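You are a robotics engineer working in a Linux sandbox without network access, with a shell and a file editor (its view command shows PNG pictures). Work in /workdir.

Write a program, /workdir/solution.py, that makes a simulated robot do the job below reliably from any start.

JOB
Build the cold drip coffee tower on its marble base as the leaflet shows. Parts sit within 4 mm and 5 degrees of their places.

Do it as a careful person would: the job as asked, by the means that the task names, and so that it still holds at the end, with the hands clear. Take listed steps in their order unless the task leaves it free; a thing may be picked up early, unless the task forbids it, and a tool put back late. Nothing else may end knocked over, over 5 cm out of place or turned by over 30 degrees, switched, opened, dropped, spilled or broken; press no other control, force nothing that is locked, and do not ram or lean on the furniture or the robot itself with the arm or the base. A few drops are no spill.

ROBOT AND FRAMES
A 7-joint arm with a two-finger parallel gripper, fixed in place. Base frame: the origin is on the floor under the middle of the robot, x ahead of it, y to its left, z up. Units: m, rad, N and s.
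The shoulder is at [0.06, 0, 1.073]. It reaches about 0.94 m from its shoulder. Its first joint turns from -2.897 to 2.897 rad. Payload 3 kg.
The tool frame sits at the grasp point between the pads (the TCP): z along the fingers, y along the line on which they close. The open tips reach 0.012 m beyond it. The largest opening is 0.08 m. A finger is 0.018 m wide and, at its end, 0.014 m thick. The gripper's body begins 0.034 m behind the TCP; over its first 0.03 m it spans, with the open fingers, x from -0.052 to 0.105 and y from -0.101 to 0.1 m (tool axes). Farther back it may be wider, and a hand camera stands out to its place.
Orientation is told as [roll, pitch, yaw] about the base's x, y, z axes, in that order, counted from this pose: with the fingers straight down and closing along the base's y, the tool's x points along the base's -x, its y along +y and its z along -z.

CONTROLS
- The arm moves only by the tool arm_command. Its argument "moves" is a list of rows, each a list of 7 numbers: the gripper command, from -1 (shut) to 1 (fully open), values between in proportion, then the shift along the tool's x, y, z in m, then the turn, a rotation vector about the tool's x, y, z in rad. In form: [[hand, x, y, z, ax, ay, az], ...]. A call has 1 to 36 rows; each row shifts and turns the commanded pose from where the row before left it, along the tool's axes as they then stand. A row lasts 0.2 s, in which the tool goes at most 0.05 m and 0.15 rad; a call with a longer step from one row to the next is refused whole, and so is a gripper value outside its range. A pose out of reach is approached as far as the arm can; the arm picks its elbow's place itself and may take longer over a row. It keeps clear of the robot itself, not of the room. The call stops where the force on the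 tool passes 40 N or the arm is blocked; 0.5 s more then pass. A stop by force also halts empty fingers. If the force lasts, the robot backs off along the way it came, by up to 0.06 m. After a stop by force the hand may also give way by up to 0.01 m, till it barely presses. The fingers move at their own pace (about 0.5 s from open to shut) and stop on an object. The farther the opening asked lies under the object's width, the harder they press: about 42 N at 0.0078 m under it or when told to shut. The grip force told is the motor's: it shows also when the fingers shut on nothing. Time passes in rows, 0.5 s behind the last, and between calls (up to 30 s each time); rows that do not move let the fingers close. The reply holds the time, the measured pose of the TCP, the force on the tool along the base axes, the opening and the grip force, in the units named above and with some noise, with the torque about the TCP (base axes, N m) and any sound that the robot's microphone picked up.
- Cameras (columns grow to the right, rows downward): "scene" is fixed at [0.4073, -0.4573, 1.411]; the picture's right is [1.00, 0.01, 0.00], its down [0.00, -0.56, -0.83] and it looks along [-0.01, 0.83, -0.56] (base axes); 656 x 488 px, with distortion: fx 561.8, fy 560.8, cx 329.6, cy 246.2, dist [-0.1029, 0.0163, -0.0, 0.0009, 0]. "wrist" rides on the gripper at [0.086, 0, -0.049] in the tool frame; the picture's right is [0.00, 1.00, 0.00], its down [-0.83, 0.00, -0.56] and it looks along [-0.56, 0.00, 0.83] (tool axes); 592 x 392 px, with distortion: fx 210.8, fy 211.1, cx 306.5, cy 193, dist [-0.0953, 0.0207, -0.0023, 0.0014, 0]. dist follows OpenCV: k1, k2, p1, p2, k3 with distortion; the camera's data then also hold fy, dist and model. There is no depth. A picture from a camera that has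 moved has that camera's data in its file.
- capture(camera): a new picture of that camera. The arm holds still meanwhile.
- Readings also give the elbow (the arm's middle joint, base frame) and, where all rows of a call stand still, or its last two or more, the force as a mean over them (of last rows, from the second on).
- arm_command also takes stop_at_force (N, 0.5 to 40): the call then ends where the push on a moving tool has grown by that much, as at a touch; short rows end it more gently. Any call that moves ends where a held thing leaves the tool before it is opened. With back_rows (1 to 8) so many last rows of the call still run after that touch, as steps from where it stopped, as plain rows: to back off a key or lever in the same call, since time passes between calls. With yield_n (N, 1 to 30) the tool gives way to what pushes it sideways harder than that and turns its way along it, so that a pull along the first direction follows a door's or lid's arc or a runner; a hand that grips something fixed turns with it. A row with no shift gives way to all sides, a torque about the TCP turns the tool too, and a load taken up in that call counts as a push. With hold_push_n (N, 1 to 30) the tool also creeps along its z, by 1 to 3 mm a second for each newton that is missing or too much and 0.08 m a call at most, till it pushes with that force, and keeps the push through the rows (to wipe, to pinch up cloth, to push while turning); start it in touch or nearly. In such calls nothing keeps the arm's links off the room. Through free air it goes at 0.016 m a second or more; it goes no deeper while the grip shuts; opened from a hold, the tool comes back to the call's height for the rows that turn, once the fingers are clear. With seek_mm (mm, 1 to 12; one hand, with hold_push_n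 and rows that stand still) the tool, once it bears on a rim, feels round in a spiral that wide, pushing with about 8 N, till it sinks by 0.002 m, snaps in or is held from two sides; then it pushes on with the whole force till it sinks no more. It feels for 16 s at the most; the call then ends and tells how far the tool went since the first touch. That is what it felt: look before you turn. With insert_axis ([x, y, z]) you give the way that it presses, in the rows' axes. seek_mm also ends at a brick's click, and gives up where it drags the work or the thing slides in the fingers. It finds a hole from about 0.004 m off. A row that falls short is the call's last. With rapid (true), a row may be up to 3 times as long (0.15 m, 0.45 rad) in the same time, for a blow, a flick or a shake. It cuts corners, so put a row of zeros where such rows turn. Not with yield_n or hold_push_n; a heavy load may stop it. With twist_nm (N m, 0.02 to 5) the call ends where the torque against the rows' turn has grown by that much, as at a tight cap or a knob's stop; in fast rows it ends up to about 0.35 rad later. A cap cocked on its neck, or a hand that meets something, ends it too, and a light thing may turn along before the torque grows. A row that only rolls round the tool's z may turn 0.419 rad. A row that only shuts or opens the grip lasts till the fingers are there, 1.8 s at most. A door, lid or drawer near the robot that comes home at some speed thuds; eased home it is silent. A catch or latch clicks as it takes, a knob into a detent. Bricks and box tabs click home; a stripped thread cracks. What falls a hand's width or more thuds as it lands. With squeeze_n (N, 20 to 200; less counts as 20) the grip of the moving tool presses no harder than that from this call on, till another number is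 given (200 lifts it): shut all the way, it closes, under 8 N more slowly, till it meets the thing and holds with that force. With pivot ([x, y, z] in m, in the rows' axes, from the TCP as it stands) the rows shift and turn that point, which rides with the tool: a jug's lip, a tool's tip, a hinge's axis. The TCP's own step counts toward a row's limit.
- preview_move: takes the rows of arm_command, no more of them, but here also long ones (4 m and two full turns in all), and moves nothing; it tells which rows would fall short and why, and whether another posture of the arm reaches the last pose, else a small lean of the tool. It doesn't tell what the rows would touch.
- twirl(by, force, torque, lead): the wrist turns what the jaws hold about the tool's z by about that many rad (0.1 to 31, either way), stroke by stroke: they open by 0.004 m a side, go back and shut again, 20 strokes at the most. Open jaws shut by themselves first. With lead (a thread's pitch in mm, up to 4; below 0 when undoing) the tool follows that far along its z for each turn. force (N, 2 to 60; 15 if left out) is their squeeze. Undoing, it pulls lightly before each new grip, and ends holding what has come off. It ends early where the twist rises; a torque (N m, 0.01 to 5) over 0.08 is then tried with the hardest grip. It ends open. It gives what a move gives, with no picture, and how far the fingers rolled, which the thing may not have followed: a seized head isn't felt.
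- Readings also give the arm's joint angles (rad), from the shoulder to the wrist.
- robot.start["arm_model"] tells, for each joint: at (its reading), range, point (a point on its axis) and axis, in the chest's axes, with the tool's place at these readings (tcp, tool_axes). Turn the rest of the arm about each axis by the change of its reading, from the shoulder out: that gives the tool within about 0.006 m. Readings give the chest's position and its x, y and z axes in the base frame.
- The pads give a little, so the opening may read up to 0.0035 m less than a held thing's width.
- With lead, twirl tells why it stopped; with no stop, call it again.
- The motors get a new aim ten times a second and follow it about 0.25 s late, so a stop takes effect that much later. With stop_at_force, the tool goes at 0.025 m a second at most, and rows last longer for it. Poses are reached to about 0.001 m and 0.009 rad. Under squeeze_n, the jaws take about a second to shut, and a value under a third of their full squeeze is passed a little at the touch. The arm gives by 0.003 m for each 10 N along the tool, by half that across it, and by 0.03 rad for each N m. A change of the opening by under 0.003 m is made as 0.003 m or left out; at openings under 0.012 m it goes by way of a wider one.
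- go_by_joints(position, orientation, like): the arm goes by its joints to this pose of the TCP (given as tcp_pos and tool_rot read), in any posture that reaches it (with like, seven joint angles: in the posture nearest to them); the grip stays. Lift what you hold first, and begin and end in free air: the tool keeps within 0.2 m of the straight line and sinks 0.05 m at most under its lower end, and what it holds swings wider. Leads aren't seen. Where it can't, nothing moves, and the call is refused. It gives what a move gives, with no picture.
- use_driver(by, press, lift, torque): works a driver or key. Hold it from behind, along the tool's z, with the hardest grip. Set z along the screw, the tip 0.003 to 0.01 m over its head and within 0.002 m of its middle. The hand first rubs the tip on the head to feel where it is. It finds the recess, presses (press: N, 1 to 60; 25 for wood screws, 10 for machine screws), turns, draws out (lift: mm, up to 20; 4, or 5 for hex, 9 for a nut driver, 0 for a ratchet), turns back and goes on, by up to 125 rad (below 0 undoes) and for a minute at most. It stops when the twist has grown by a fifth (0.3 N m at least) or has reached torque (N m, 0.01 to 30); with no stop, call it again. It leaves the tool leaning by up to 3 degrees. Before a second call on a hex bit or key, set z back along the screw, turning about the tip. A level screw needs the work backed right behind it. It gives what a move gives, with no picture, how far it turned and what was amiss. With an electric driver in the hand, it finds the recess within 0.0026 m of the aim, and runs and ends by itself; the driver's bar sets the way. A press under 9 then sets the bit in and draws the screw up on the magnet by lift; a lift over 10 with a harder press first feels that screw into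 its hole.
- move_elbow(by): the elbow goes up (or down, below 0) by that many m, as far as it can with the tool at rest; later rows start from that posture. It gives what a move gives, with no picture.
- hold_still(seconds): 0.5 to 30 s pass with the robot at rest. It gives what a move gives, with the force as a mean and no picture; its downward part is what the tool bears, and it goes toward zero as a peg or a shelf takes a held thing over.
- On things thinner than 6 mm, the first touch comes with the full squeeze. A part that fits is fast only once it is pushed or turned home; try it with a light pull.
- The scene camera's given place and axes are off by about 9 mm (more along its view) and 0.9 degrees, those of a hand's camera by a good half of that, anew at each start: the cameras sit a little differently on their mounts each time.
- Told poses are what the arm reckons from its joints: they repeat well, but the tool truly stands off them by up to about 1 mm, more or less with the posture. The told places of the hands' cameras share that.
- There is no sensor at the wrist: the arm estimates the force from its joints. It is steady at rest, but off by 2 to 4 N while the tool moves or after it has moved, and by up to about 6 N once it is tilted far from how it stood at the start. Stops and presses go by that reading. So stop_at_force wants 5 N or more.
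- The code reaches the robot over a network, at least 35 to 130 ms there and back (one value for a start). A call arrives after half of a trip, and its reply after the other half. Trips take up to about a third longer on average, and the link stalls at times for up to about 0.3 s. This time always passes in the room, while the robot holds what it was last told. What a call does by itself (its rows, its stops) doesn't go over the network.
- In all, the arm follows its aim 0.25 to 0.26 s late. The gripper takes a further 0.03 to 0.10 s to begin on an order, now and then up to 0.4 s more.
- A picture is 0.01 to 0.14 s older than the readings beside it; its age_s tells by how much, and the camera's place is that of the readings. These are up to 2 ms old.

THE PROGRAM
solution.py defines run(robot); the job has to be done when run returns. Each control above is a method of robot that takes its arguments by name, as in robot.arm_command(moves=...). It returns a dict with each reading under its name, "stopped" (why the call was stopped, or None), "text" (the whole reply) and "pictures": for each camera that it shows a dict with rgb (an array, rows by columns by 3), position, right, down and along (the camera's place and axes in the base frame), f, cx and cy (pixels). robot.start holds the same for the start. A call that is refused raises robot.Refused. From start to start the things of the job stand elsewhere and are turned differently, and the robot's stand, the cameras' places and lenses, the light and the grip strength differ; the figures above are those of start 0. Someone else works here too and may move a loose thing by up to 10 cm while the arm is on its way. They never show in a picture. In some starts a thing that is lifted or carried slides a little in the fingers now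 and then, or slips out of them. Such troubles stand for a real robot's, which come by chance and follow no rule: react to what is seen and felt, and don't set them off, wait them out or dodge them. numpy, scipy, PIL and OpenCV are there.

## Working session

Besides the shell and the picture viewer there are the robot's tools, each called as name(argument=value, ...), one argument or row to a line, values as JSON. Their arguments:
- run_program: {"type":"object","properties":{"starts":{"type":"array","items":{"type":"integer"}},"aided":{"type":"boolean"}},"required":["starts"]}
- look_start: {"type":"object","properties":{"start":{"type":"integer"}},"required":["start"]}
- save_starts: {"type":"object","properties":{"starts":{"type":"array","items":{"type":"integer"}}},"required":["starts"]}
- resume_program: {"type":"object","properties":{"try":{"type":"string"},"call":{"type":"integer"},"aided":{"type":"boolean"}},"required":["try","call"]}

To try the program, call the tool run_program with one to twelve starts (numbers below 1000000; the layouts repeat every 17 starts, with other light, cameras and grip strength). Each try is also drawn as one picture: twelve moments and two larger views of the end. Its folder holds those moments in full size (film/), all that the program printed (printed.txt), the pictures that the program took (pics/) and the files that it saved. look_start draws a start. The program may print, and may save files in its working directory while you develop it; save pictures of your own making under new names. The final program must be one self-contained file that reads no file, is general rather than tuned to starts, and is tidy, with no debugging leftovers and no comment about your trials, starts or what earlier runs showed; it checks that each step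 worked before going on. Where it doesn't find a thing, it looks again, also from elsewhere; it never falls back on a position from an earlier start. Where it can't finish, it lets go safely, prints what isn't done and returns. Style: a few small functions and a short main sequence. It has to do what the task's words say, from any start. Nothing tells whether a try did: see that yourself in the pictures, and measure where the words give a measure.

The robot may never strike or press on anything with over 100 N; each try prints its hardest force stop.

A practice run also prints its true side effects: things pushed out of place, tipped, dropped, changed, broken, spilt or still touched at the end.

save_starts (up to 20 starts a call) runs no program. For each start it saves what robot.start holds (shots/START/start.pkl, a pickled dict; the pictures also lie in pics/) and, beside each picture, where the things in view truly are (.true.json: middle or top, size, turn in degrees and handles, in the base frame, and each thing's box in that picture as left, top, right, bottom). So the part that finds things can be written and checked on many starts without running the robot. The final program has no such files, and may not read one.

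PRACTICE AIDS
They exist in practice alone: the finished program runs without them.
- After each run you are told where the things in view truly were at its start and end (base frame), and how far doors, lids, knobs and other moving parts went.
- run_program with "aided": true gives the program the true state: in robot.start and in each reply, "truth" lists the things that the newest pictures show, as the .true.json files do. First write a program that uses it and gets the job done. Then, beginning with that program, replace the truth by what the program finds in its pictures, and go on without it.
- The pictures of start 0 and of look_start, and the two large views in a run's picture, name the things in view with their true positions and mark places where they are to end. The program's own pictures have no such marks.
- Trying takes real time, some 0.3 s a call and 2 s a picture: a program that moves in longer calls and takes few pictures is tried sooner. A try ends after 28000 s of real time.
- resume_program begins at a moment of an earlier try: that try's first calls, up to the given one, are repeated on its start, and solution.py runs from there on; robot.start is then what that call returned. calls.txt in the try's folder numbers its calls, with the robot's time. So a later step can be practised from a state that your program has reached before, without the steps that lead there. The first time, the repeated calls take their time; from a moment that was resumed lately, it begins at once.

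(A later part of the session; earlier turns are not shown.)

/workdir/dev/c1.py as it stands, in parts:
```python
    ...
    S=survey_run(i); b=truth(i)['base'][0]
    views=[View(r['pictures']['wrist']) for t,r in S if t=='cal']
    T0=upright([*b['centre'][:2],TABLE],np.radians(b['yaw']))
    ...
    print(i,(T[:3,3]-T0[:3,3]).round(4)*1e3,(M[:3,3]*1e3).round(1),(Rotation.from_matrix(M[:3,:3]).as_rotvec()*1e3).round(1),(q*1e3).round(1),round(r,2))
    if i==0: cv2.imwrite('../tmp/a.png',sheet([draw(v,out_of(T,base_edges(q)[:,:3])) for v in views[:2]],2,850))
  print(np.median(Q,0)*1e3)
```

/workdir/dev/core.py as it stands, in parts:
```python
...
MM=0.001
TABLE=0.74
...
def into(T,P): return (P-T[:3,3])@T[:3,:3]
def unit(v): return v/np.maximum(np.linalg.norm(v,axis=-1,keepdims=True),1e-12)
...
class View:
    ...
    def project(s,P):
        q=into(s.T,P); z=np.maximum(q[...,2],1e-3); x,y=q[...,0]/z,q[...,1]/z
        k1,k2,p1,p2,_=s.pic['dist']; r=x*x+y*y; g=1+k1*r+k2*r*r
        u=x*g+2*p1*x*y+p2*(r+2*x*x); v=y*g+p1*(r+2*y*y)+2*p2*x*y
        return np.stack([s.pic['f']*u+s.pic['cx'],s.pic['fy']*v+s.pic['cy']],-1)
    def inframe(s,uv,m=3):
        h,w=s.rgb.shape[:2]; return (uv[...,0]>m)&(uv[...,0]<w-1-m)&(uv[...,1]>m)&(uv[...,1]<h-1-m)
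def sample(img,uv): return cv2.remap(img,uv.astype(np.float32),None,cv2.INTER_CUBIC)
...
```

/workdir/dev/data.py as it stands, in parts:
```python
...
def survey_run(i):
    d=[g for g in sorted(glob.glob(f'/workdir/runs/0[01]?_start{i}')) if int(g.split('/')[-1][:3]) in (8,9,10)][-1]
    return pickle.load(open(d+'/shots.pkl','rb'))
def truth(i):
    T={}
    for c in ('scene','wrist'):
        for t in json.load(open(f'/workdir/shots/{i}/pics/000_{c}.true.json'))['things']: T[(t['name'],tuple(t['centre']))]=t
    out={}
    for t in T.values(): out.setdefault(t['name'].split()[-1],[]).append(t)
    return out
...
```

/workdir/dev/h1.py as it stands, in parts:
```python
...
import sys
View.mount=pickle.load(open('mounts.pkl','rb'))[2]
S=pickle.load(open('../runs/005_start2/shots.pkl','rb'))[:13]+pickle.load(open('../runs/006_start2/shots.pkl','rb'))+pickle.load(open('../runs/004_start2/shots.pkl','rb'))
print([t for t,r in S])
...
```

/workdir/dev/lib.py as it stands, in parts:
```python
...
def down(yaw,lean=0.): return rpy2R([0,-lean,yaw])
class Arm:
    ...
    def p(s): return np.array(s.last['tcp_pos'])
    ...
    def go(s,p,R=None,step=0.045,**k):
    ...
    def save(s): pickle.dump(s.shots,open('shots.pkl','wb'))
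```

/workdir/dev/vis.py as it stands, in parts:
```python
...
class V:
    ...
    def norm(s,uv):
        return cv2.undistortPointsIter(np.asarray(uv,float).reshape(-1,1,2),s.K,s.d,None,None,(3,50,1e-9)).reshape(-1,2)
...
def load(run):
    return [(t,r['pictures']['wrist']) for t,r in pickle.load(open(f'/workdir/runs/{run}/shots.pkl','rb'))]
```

```bash
cd /workdir/dev && cat > h2.py <<'EOF'
from c1 import *
import sys
View.mount=pickle.load(open('mounts.pkl','rb'))[2]
S=pickle.load(open('../runs/005_start2/shots.pkl','rb'))[:13]+pickle.load(open('../runs/006_start2/shots.pkl','rb'))+pickle.load(open('../runs/004_start2/shots.pkl','rb'))
views=[View(r['pictures']['wrist']) for t,r in S]
T=truth(2)
def heat(c,R,H,z0=-.006,res=.00025):
    vs=[v for v in views if np.linalg.norm(v.T[:3,3]-c)<.23 and v.inframe(v.project(c),30) and (v.project(c)[1]<260 or abs(v.project(c)[0]-306)<60)]
    r,z=np.meshgrid(np.arange(res,R,res),np.arange(H,z0,-res)); ring=0*r; sil=0*r; col=0
    for v in vs:
        for a in np.linspace(0,2*np.pi,24,endpoint=False):
            P=np.stack([c[0]+r*np.cos(a),c[1]+r*np.sin(a),TABLE+z],-1); uv=v.project(P)
            t=unit(v.project(P+1e-5*np.array([-np.sin(a),np.cos(a),0]))-uv); gx,gy=sample(v.gx,uv),sample(v.gy,uv)
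            e=np.linalg.norm(gx*t[...,1:]-gy*t[...,:1],axis=2)-np.linalg.norm(gx*t[...,:1]+gy*t[...,1:],axis=2); e=np.maximum(e,0)
            ring+=e/(e+20)
        d=v.T[:2,3]-c[:2]; az=np.arctan2(d[1],d[0])
        for sg in (1,-1):
            a=az+sg*np.arccos(np.clip(r/np.linalg.norm(d),-1,1))
            if np.linalg.norm(d)<R*1.3: continue
            uv=v.project(np.stack([c[0]+r*np.cos(a),c[1]+r*np.sin(a),TABLE+z],-1))
            e=np.linalg.norm(np.dstack([sample(v.gx,uv),sample(v.gy,uv)]),axis=2); sil+=e/(e+20)
    im=np.hstack([sil[:,::-1]/sil.max(),ring/ring.max()]); im=cv2.applyColorMap((im*255).astype(np.uint8),cv2.COLORMAP_INFERNO)
    im=cv2.resize(im,None,fx=2,fy=2); k=2/res; w=im.shape[1]//2
    for zz in np.arange(0,H,.01): y=int((H-zz)*k); im[y,::8]=(255,255,0); cv2.putText(im,f'{zz*1e3:.0f}',(0,y),0,.4,(255,255,255))
    for rr in np.arange(-.05,.051,.01):
        if abs(rr)<R: im[::8,int(w+rr*k)]=(255,255,0)
    print(len(vs),end=' ')
    from scipy.ndimage import maximum_filter
    m=(maximum_filter(ring,9)==ring)&(ring>.45*ring.max())
    print(sorted([(round(a*1e3,1),round(b*1e3,1),round(w/len(vs)/24,2)) for a,b,w in zip(r[m].tolist(),z[m].tolist(),ring[m].tolist())],key=lambda x:-x[2])[:10])
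    return im
ims=[]
for k,j,R in (('carafe',0,.045),('cup',0,.038),('bowl',0,.052),('disc',0,.028),('dish',0,.033),('lid',0,.052),('finial',0,.018),('needle',0,.014),('shelf',1,.05)):
    print(k,end=' '); t=T[k][j]; ims.append(heat(np.array(t['centre']),R,t['size'][2]+.006))
C=np.zeros((1500,2200,3),np.uint8)
for im,(x,y) in zip(ims,((0,0),(730,0),(1350,0),(0,780),(460,780),(460,1050),(1300,780),(1600,780),(1320,1300))):
    im=im[:1500-y,:2200-x]; C[y:y+im.shape[0],x:x+im.shape[1]]=im
cv2.imwrite('../tmp/a.png',C)
t=T['post'][0]; heat(np.array(t['centre']),.016,.145,.12)
EOF
python h2.py
```

```text
carafe 3 [(27.8, 74.5, 0.64), (27.5, 62.7, 0.62), (28.8, 80.0, 0.4), (27.0, 79.8, 0.33), (0.2, 85.0, 0.31), (25.0, 79.5, 0.29)]
cup 5 [(26.8, 36.7, 0.42), (32.5, 36.7, 0.4), (25.8, 34.0, 0.38), (27.0, 69.7, 0.34), (24.8, 69.7, 0.32), (33.2, 33.2, 0.32), (32.0, 31.5, 0.32), (24.8, 2.2, 0.27), (26.0, 0.2, 0.26), (23.8, -1.3, 0.25)]
bowl 4 [(6.2, 23.7, 0.54), (9.8, 23.7, 0.42), (45.8, 82.8, 0.31), (10.8, 10.2, 0.29), (10.0, 15.2, 0.28), (43.8, 82.8, 0.27), (25.0, 21.7, 0.24)]
disc 5 [(22.2, 2.2, 0.58), (6.5, 54.2, 0.44), (2.8, 3.2, 0.34), (25.0, -1.3, 0.34), (0.2, 50.5, 0.28), (22.2, -5.0, 0.28), (18.3, -5.8, 0.27), (20.0, -5.8, 0.27)]
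dish 5 [(28.0, 15.5, 0.59), (24.8, 15.5, 0.48), (27.8, 4.5, 0.35), (26.0, 2.5, 0.34), (15.5, 8.5, 0.32), (17.0, 7.5, 0.32), (19.5, 6.0, 0.31), (12.0, 6.0, 0.27)]
lid 2 [(47.8, 10.7, 0.57), (9.0, 28.7, 0.45), (0.2, 23.0, 0.36), (3.5, 27.0, 0.35), (1.0, 17.2, 0.33), (1.0, 31.5, 0.32), (4.8, 24.5, 0.31), (0.2, 27.5, 0.29), (3.0, 24.5, 0.28), (0.2, 20.0, 0.26)]
finial 9 [(10.2, 45.7, 0.42), (13.3, 23.7, 0.36), (4.0, 50.0, 0.33), (12.8, 27.0, 0.31), (0.2, 51.2, 0.3), (7.5, 48.0, 0.3), (5.5, -2.3, 0.29), (7.0, 42.2, 0.27), (10.8, 34.2, 0.26), (4.0, 47.0, 0.24)]
needle 6 [(4.8, 25.5, 0.49), (7.8, 68.0, 0.47), (7.8, 54.2, 0.36), (4.8, 70.8, 0.26), (1.5, 21.0, 0.24), (0.2, 20.0, 0.24), (0.2, 74.0, 0.22)]
shelf 1 [(27.8, 9.7, 0.55), (43.0, 10.0, 0.39), (21.8, 2.7, 0.39), (18.8, 0.2, 0.39), (0.2, 17.5, 0.32), (2.3, 16.0, 0.31), (43.3, -1.5, 0.31), (0.2, 14.5, 0.28), (37.2, 2.7, 0.27), (26.0, -1.0, 0.27)]Traceback (most recent call last):
  File "/workdir/dev/h2.py", line 39, in <module>
    t=T['post'][0]; heat(np.array(t['centre']),.016,.145,.12)
                    ~~~~^^^^^^^^^^^^^^^^^^^^^^^^^^^^^^^^^^^^^
  File "/workdir/dev/h2.py", line 24, in heat
    for zz in np.arange(0,H,.01): y=int((H-zz)*k); im[y,::8]=(255,255,0); cv2.putText(im,f'{zz*1e3:.0f}',(0,y),0,.4,(255,255,255))
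                                                   ~~^^^^^^^
IndexError: index 1160 is out of bounds for axis 0 with size 200
```

View /workdir/tmp/a.png

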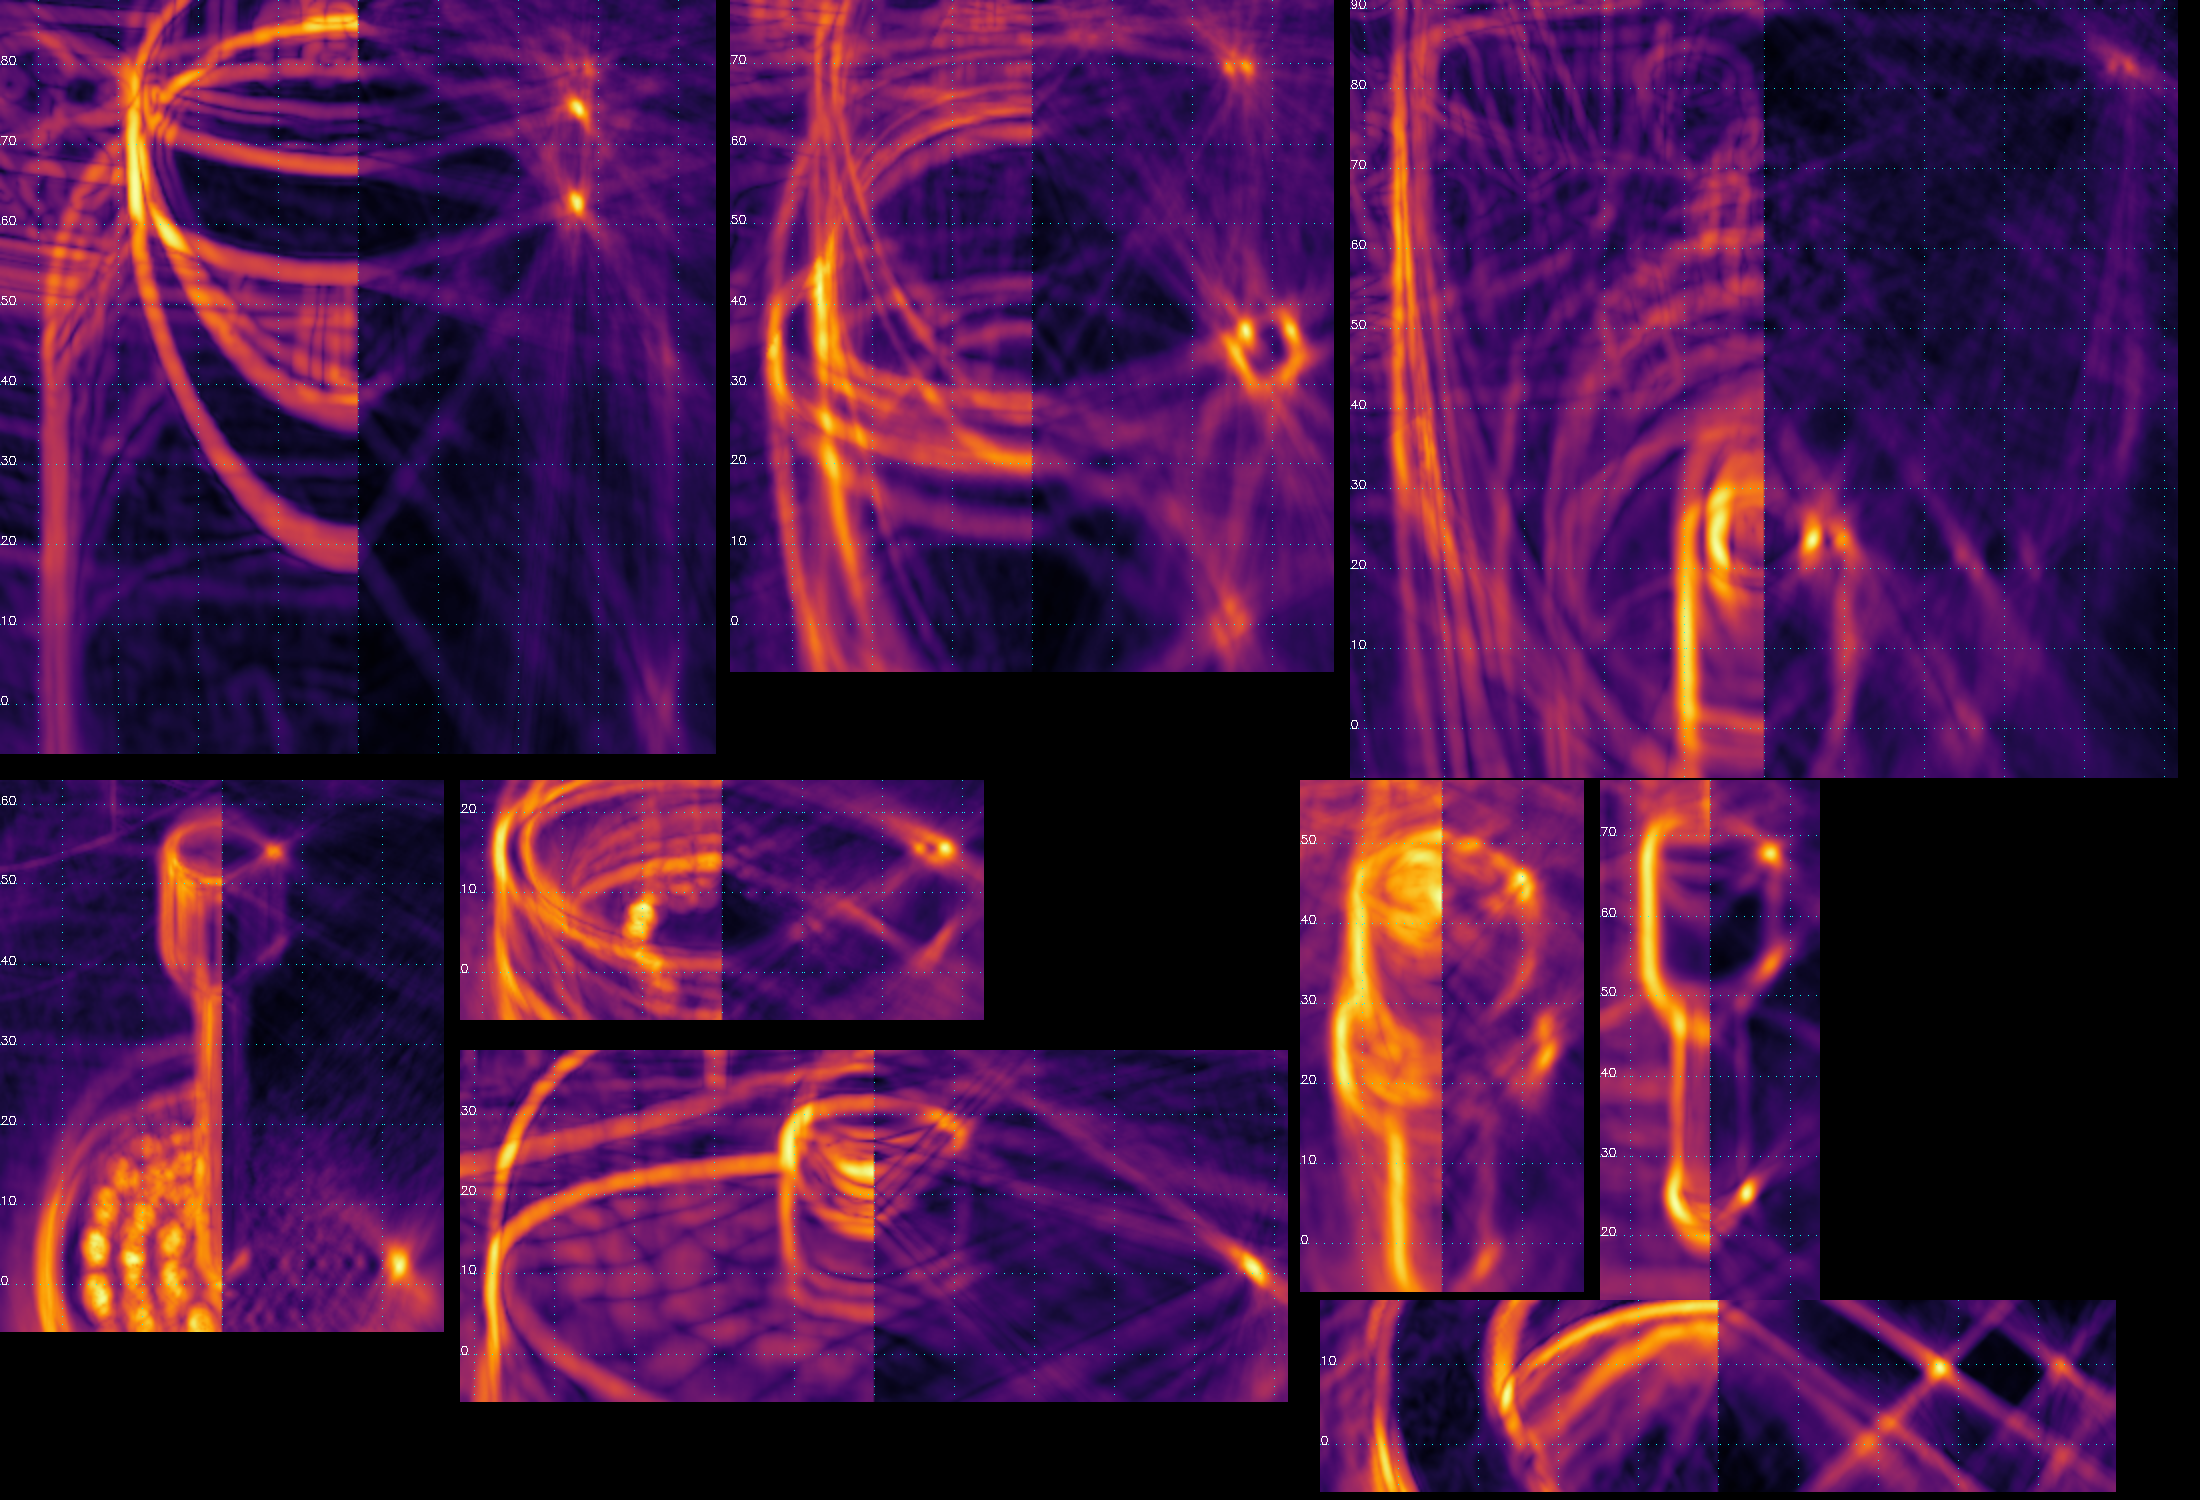

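```bash
cd /workdir/dev && cat > o3.py <<'EOF'
from c1 import *
import sys
Ms=pickle.load(open('mounts.pkl','rb'))
ims=[]
for i in range(17):
    View.mount=Ms[i]
    views=[View(r['pictures']['wrist']) for t,r in survey_run(i) if t=='survey']
    c=views[2].T[:3,3]; az=np.arctan2(c[1],c[0]-.06)
    a,b=np.meshgrid(np.arange(1.05,.15,-.0025),np.arange(.7,-.7,-.0025),indexing='ij')
    P=np.stack([.06+a*np.cos(az)-b*np.sin(az),a*np.sin(az)+b*np.cos(az),a*0+TABLE],-1)
    L=[]
    for v in views:
        uv=v.project(P); im=sample(v.rgb,uv)
        ok=v.inframe(uv)&(uv[...,1]<360)&~((uv[...,1]>250)&(abs(abs(uv[...,0]-306)-100-(uv[...,1]-250)*.5)<25+(uv[...,1]-250)*.35))&(into(v.T,P)[...,2]>.5*np.linalg.norm(P-v.T[:3,3],axis=-1))
        im[~ok]=np.nan; L.append(im)
    ims.append(np.nan_to_num(np.nanmedian(L,0)).clip(0,255).astype(np.uint8)[...,::-1])
ims.append(ims[0]*0)
cv2.imwrite('../tmp/a.png',np.vstack([np.hstack(ims[i:i+4]) for i in range(0,16,4)]))
EOF
python o3.py 2>/dev/null; python data.py | cut -c1-420 | head -17
```

```text
0 []
1 []
2 []
3 [('peg block', array([-0.0269, -0.0004, -0.056 ]), [0.2, 0.1, 0.028], 0.0, [0.74, 0.768])]
4 []
5 []
6 []
7 []
8 []
9 [('peg block', array([-0.0264,  0.0002, -0.056 ]), [0.2, 0.1, 0.028], 0.0, [0.74, 0.768]), ('coffee tower leaflet', array([0.1081, 0.5277, 0.063 ]), [0.42, 0.193, 0.265], 4.0, [0.74, 1.005])]
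10 []
11 [('peg block', array([-0.0269,  0.    , -0.056 ]), [0.2, 0.1, 0.028], 0.0, [0.74, 0.768]), ('coffee tower leaflet', array([0.1358, 0.5289, 0.063 ]), [0.42, 0.193, 0.265], 0.0, [0.74, 1.005]), ('teapot leaflet', array([ 0.1379, -0.0106,  0.063 ]), [0.42, 0.193, 0.265], 180.0, [0.74, 1.005])]
12 []
13 []
14 []
15 []
16 []
```

```bash
cd /workdir/dev && python o3.py 2>/dev/null
```

```text
(no output)
```

View /workdir/tmp/a.png

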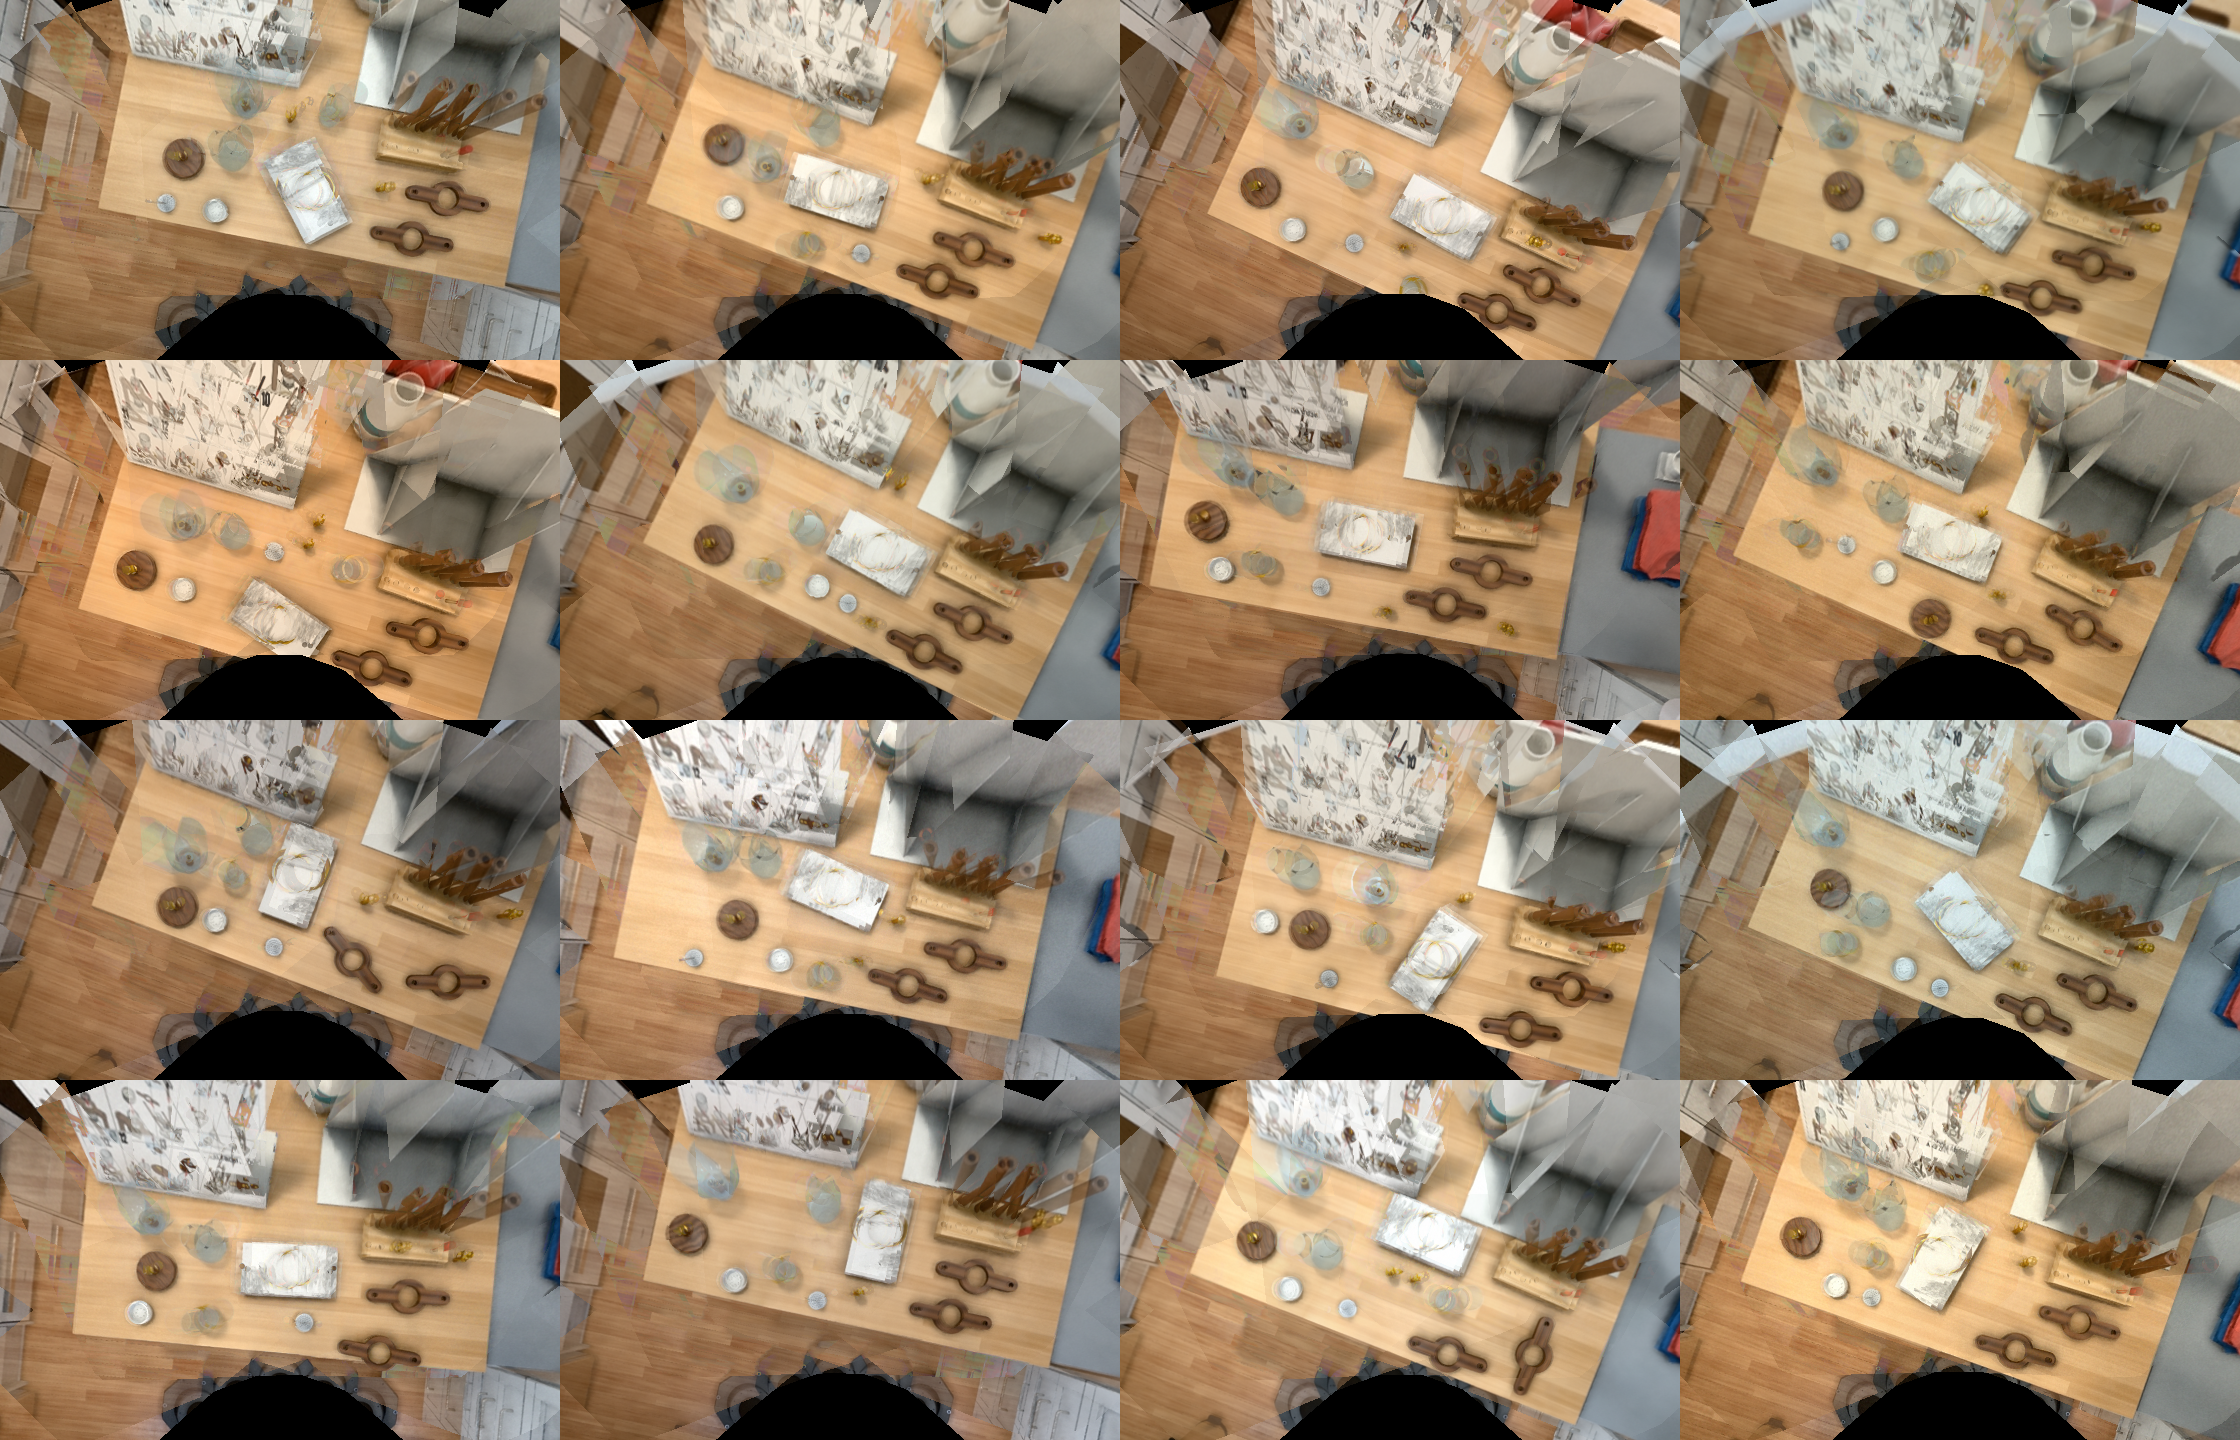

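```bash
cd /workdir/dev && cat > k1.py <<'EOF'
from c1 import *
import matplotlib
EOF
python -c "import matplotlib" 2>&1 | tail -1
cat > k1.py <<'EOF'
from c1 import *
Ms=pickle.load(open('mounts.pkl','rb'))
rng=np.random.default_rng(0)
def ann(r0,r1,z,n=60):
    a=rng.uniform(0,7,n); r=np.sqrt(rng.uniform(r0**2,r1**2,n)); return np.c_[r*np.cos(a),r*np.sin(a),z+0*a]*MM
M={'shelf':('shelf',31,40,12),'lid':('lid',25,44,13),'post':('post',0,8,110),'finial':('finial',0,6,40),'knob':('lid',0,6,28),'ring':('base',42,43.5,36),'marble':('base',0,36,30),'collar':('cup',28.5,31,39),'cupglass':('cup',0,15,39),'carafe':('carafe',0,20,30),'band':('carafe',27.5,27.6,71),'bowl':('bowl',20,38,50),'seat':('bowl',0,7,20),'dish':('dish',0,22,12),'disc':('disc',8,20,4),'needle':('needle',0,4,63),'table':('lid',60,75,0),'tableb':('base',135,150,0)}
D={k:[] for k in M}
for i in range(17):
    View.mount=Ms[i]; T=truth(i)
    views=[View(r['pictures']['wrist']) for t,r in survey_run(i) if t=='survey']
    c=views[2].T[:3,3]; az=np.arctan2(c[1],c[0]-.06)
    a,b=np.meshgrid(np.arange(.42,.7,.01),np.arange(.4,-.4,-.01),indexing='ij')
    P=np.stack([.06+a*np.cos(az)-b*np.sin(az),a*np.sin(az)+b*np.cos(az),a*0+TABLE],-1)
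    tabs=[]
    for v in views:
        uv=v.project(P); tabs.append(np.median(sample(v.rgb,uv)[v.inframe(uv)&(uv[...,1]<255)],0))
    tab=np.median(tabs,0); print(i,np.round(tabs).astype(int).tolist())
    for v in views:
        for k,(n,r0,r1,z) in M.items():
            for t in T[n]:
                Q=ann(r0,r1,z-2)+[*t['centre'][:2],TABLE]; uv=v.project(Q); ok=v.inframe(uv)&(uv[:,1]<250)&(np.linalg.norm(Q-v.T[:3,3],axis=1)<.5)
                l=np.log((sample(v.rgb,uv[None])[0][ok].clip(0,255)+10)/(tab+10)); D[k].append(np.c_[l[:,1],l[:,0]-l[:,1],l[:,2]-l[:,1]])
for k in D:
    d=np.vstack(D[k]); print(f'{k:9s}',*[np.percentile(d[:,j],[3,20,50,80,97]).round(2) for j in range(3)])
EOF
python k1.py
```

```text
ModuleNotFoundError: No module named 'matplotlib'
0 [[216, 187, 144], [204, 175, 134], [194, 167, 125], [206, 174, 131], [185, 160, 126]]
1 [[219, 179, 132], [202, 165, 119], [219, 181, 131], [221, 180, 129], [222, 184, 137]]
2 [[223, 185, 139], [214, 174, 128], [224, 183, 135], [228, 186, 137], [208, 167, 123]]
3 [[210, 178, 132], [192, 165, 121], [184, 160, 118], [200, 173, 127], [201, 178, 135]]
4 [[232, 174, 117], [214, 163, 111], [223, 171, 117], [211, 162, 110], [227, 175, 119]]
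5 [[211, 180, 139], [193, 164, 121], [199, 169, 124], [198, 168, 125], [212, 178, 136]]
6 [[214, 173, 126], [178, 144, 103], [198, 157, 112], [196, 158, 113], [199, 160, 117]]
7 [[244, 200, 145], [218, 178, 125], [214, 174, 121], [208, 168, 116], [192, 158, 111]]
8 [[191, 159, 122], [199, 163, 122], [183, 150, 110], [211, 173, 129], [207, 174, 133]]
9 [[226, 191, 148], [220, 184, 142], [215, 181, 138], [197, 164, 124], [202, 171, 135]]
10 [[237, 205, 162], [212, 177, 133], [216, 183, 136], [226, 187, 140], [221, 181, 137]]
11 [[209, 193, 154], [202, 183, 143], [184, 168, 131], [190, 172, 134], [200, 179, 141]]
12 [[227, 190, 145], [203, 169, 128], [199, 170, 129], [211, 176, 134], [208, 178, 136]]
13 [[198, 166, 128], [198, 163, 124], [184, 154, 117], [199, 166, 126], [217, 181, 141]]
14 [[231, 199, 156], [218, 188, 146], [208, 179, 139], [248, 213, 166], [241, 205, 163]]
15 [[235, 192, 139], [225, 184, 131], [230, 187, 132], [249, 205, 145], [215, 180, 129]]
16 [[186, 151, 109], [211, 173, 126], [184, 152, 108], [183, 149, 106], [191, 158, 116]]
shelf     [-1.18 -0.94 -0.75 -0.6  -0.41] [0.01 0.1  0.14 0.18 0.22] [-0.25 -0.15 -0.05  0.02  0.14]
lid       [-0.91 -0.67 -0.49 -0.31 -0.17] [-0.05  0.    0.06  0.13  0.2 ] [-0.19 -0.04  0.07  0.14  0.18]
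post      [-1.42 -1.21 -1.02 -0.85 -0.57] [0.1  0.22 0.26 0.28 0.32] [-0.89 -0.67 -0.53 -0.33  0.01]
finial    [-0.6  -0.44 -0.24 -0.    0.25] [-0.09  0.02  0.06  0.1   0.18] [-2.03 -1.52 -0.93 -0.48 -0.14]
knob      [-0.52 -0.27  0.06  0.24  0.36] [-0.17 -0.08  0.03  0.08  0.1 ] [-1.67 -1.23 -0.44  0.03  0.17]
ring      [-0.49 -0.29  0.04  0.23  0.33] [-0.15 -0.09 -0.02  0.03  0.06] [-0.85 -0.44 -0.16  0.07  0.19]
marble    [0.02 0.19 0.26 0.32 0.38] [-0.2  -0.18 -0.17 -0.16 -0.15] [0.22 0.23 0.24 0.25 0.28]
collar    [-0.51 -0.34 -0.14  0.14  0.29] [-0.15 -0.06 -0.01  0.06  0.1 ] [-1.01 -0.69 -0.21 -0.03  0.16]
cupglass  [-0.23 -0.16 -0.1  -0.03  0.09] [-0.19 -0.15 -0.12 -0.09 -0.06] [0.03 0.1  0.14 0.17 0.21]
carafe    [-2.01 -0.47 -0.09  0.02  0.22] [-0.22 -0.18 -0.16 -0.1  -0.04] [-0.01  0.13  0.16  0.2   0.26]
band      [-2.22 -1.57 -0.62 -0.28  0.02] [-0.23 -0.16 -0.12 -0.07  0.05] [-0.18  0.06  0.13  0.2   0.29]
bowl      [-0.54 -0.22 -0.07  0.04  0.25] [-0.22 -0.19 -0.15 -0.11 -0.05] [0.03 0.14 0.18 0.22 0.27]
seat      [-2.04 -0.82 -0.44 -0.1   0.25] [-0.17 -0.11 -0.07  0.06  0.45] [-1.26 -0.39  0.02  0.11  0.22]
dish      [-0.02  0.13  0.22  0.29  0.35] [-0.2  -0.18 -0.18 -0.16 -0.15] [0.21 0.23 0.24 0.25 0.27]
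disc      [-0.26 -0.06  0.06  0.17  0.29] [-0.21 -0.2  -0.19 -0.17 -0.12] [0.19 0.25 0.26 0.27 0.29]
needle    [-1.61 -1.31 -1.13 -1.01 -0.87] [0.83 0.94 1.04 1.16 1.35] [-0.32 -0.01  0.1   0.16  0.2 ]
table     [-0.13 -0.01  0.06  0.13  0.21] [-0.07 -0.02  0.    0.02  0.04] [-0.05 -0.01  0.02  0.06  0.11]
tableb    [-0.34 -0.1   0.01  0.09  0.19] [-0.16 -0.02  0.01  0.03  0.06] [-0.09 -0.03  0.    0.06  0.2 ]
```

```bash
cd /workdir && cat > solution.py <<'EOF'
import sys,os
sys.path.insert(0,'/workdir/dev')
from lib import *
def run(robot):
    a=Arm(robot)
    def snap(tag):
        a.last=robot.arm_command(moves=[[a.g,0,0,0,0,0,0]]*2)
        r=a.snap(tag); r['state']={k:v for k,v in a.last.items() if k!='truth'}
    s=robot.start['pictures']['scene']
    aim=s['position']+s['along']*(0.76-s['position'][2])/s['along'][2]
    az0=np.arctan2(aim[1],aim[0]-0.06)
    a.go([*a.p[:2],1.1])
    az=np.arctan2(a.p[1],a.p[0]-0.06)
    def pol(r,az,z): return np.array([0.06+r*np.cos(az),r*np.sin(az),z])
    sg=(1 if az<az0 else -1)
    for t in np.linspace(az,az0-0.75*sg,4)[1:-1]: a.go(pol(0.5,t,1.1),down(t,-0.2))
    a.g=-1
    for o in (-.75,-.25,.25,.75):
        a.go(pol(0.49,az0+o*sg,1.06),down(az0+o*sg,-0.3)); snap('survey')
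    for o in (.7,.35,0,-.35,-.7):
        a.go(pol(0.66,az0+o*sg,1.06),down(az0+o*sg,-0.15)); snap('survey')
    b=[t for tag,r in a.shots for t in r['truth'] if 'base' in t['name']][-1]
    B=np.array(b['centre']); az=np.arctan2(B[1],B[0]-0.06)
    a.go([*B[:2],1.06],down(az))
    for k,(dy,lean,ahead,z,g) in enumerate(((0,0,0,1.0,1),(0,0,0,0.92,1),(1.3,0,0,0.92,-1),(0,-0.35,0.04,0.93,0),(-1.3,0,0,0.92,-1),(0,0.25,-0.05,0.93,1))):
        a.g=g; y=az+dy
        a.go([B[0]+ahead*np.cos(y),B[1]+ahead*np.sin(y),z],down(y,lean)); snap('cal')
    a.g=-1; a.go([*B[:2],0.93],down(az))
    if abs(np.sin(np.radians(b['yaw'])-az))>0.7 or 1:
        y=np.radians(b['yaw'])+np.pi/2; y=az+(y-az+np.pi/2)%np.pi-np.pi/2
        a.go([*B[:2],0.93],down(y)); a.go([*B[:2],0.81],step=0.02); a.go([*B[:2],0.789],step=0.004)
        out=[]
        for z in np.arange(0.788,0.776,-0.001):
            a.go([*B[:2],z]); a.last=robot.arm_command(moves=[[a.g,0,0,0,0,0,0]]*2); out.append((round(z,4),a.p[2],a.last['contact_force'][2]))
            if a.last['contact_force'][2]-out[0][2]>10: break
        print([(float(x),float(y),z) for x,y,z in out[-7:]]); snap('touch')
        a.go([*B[:2],0.95])
    a.save()
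EOF
cp solution.py dev/collect2.py
```

```text
(no output)
```

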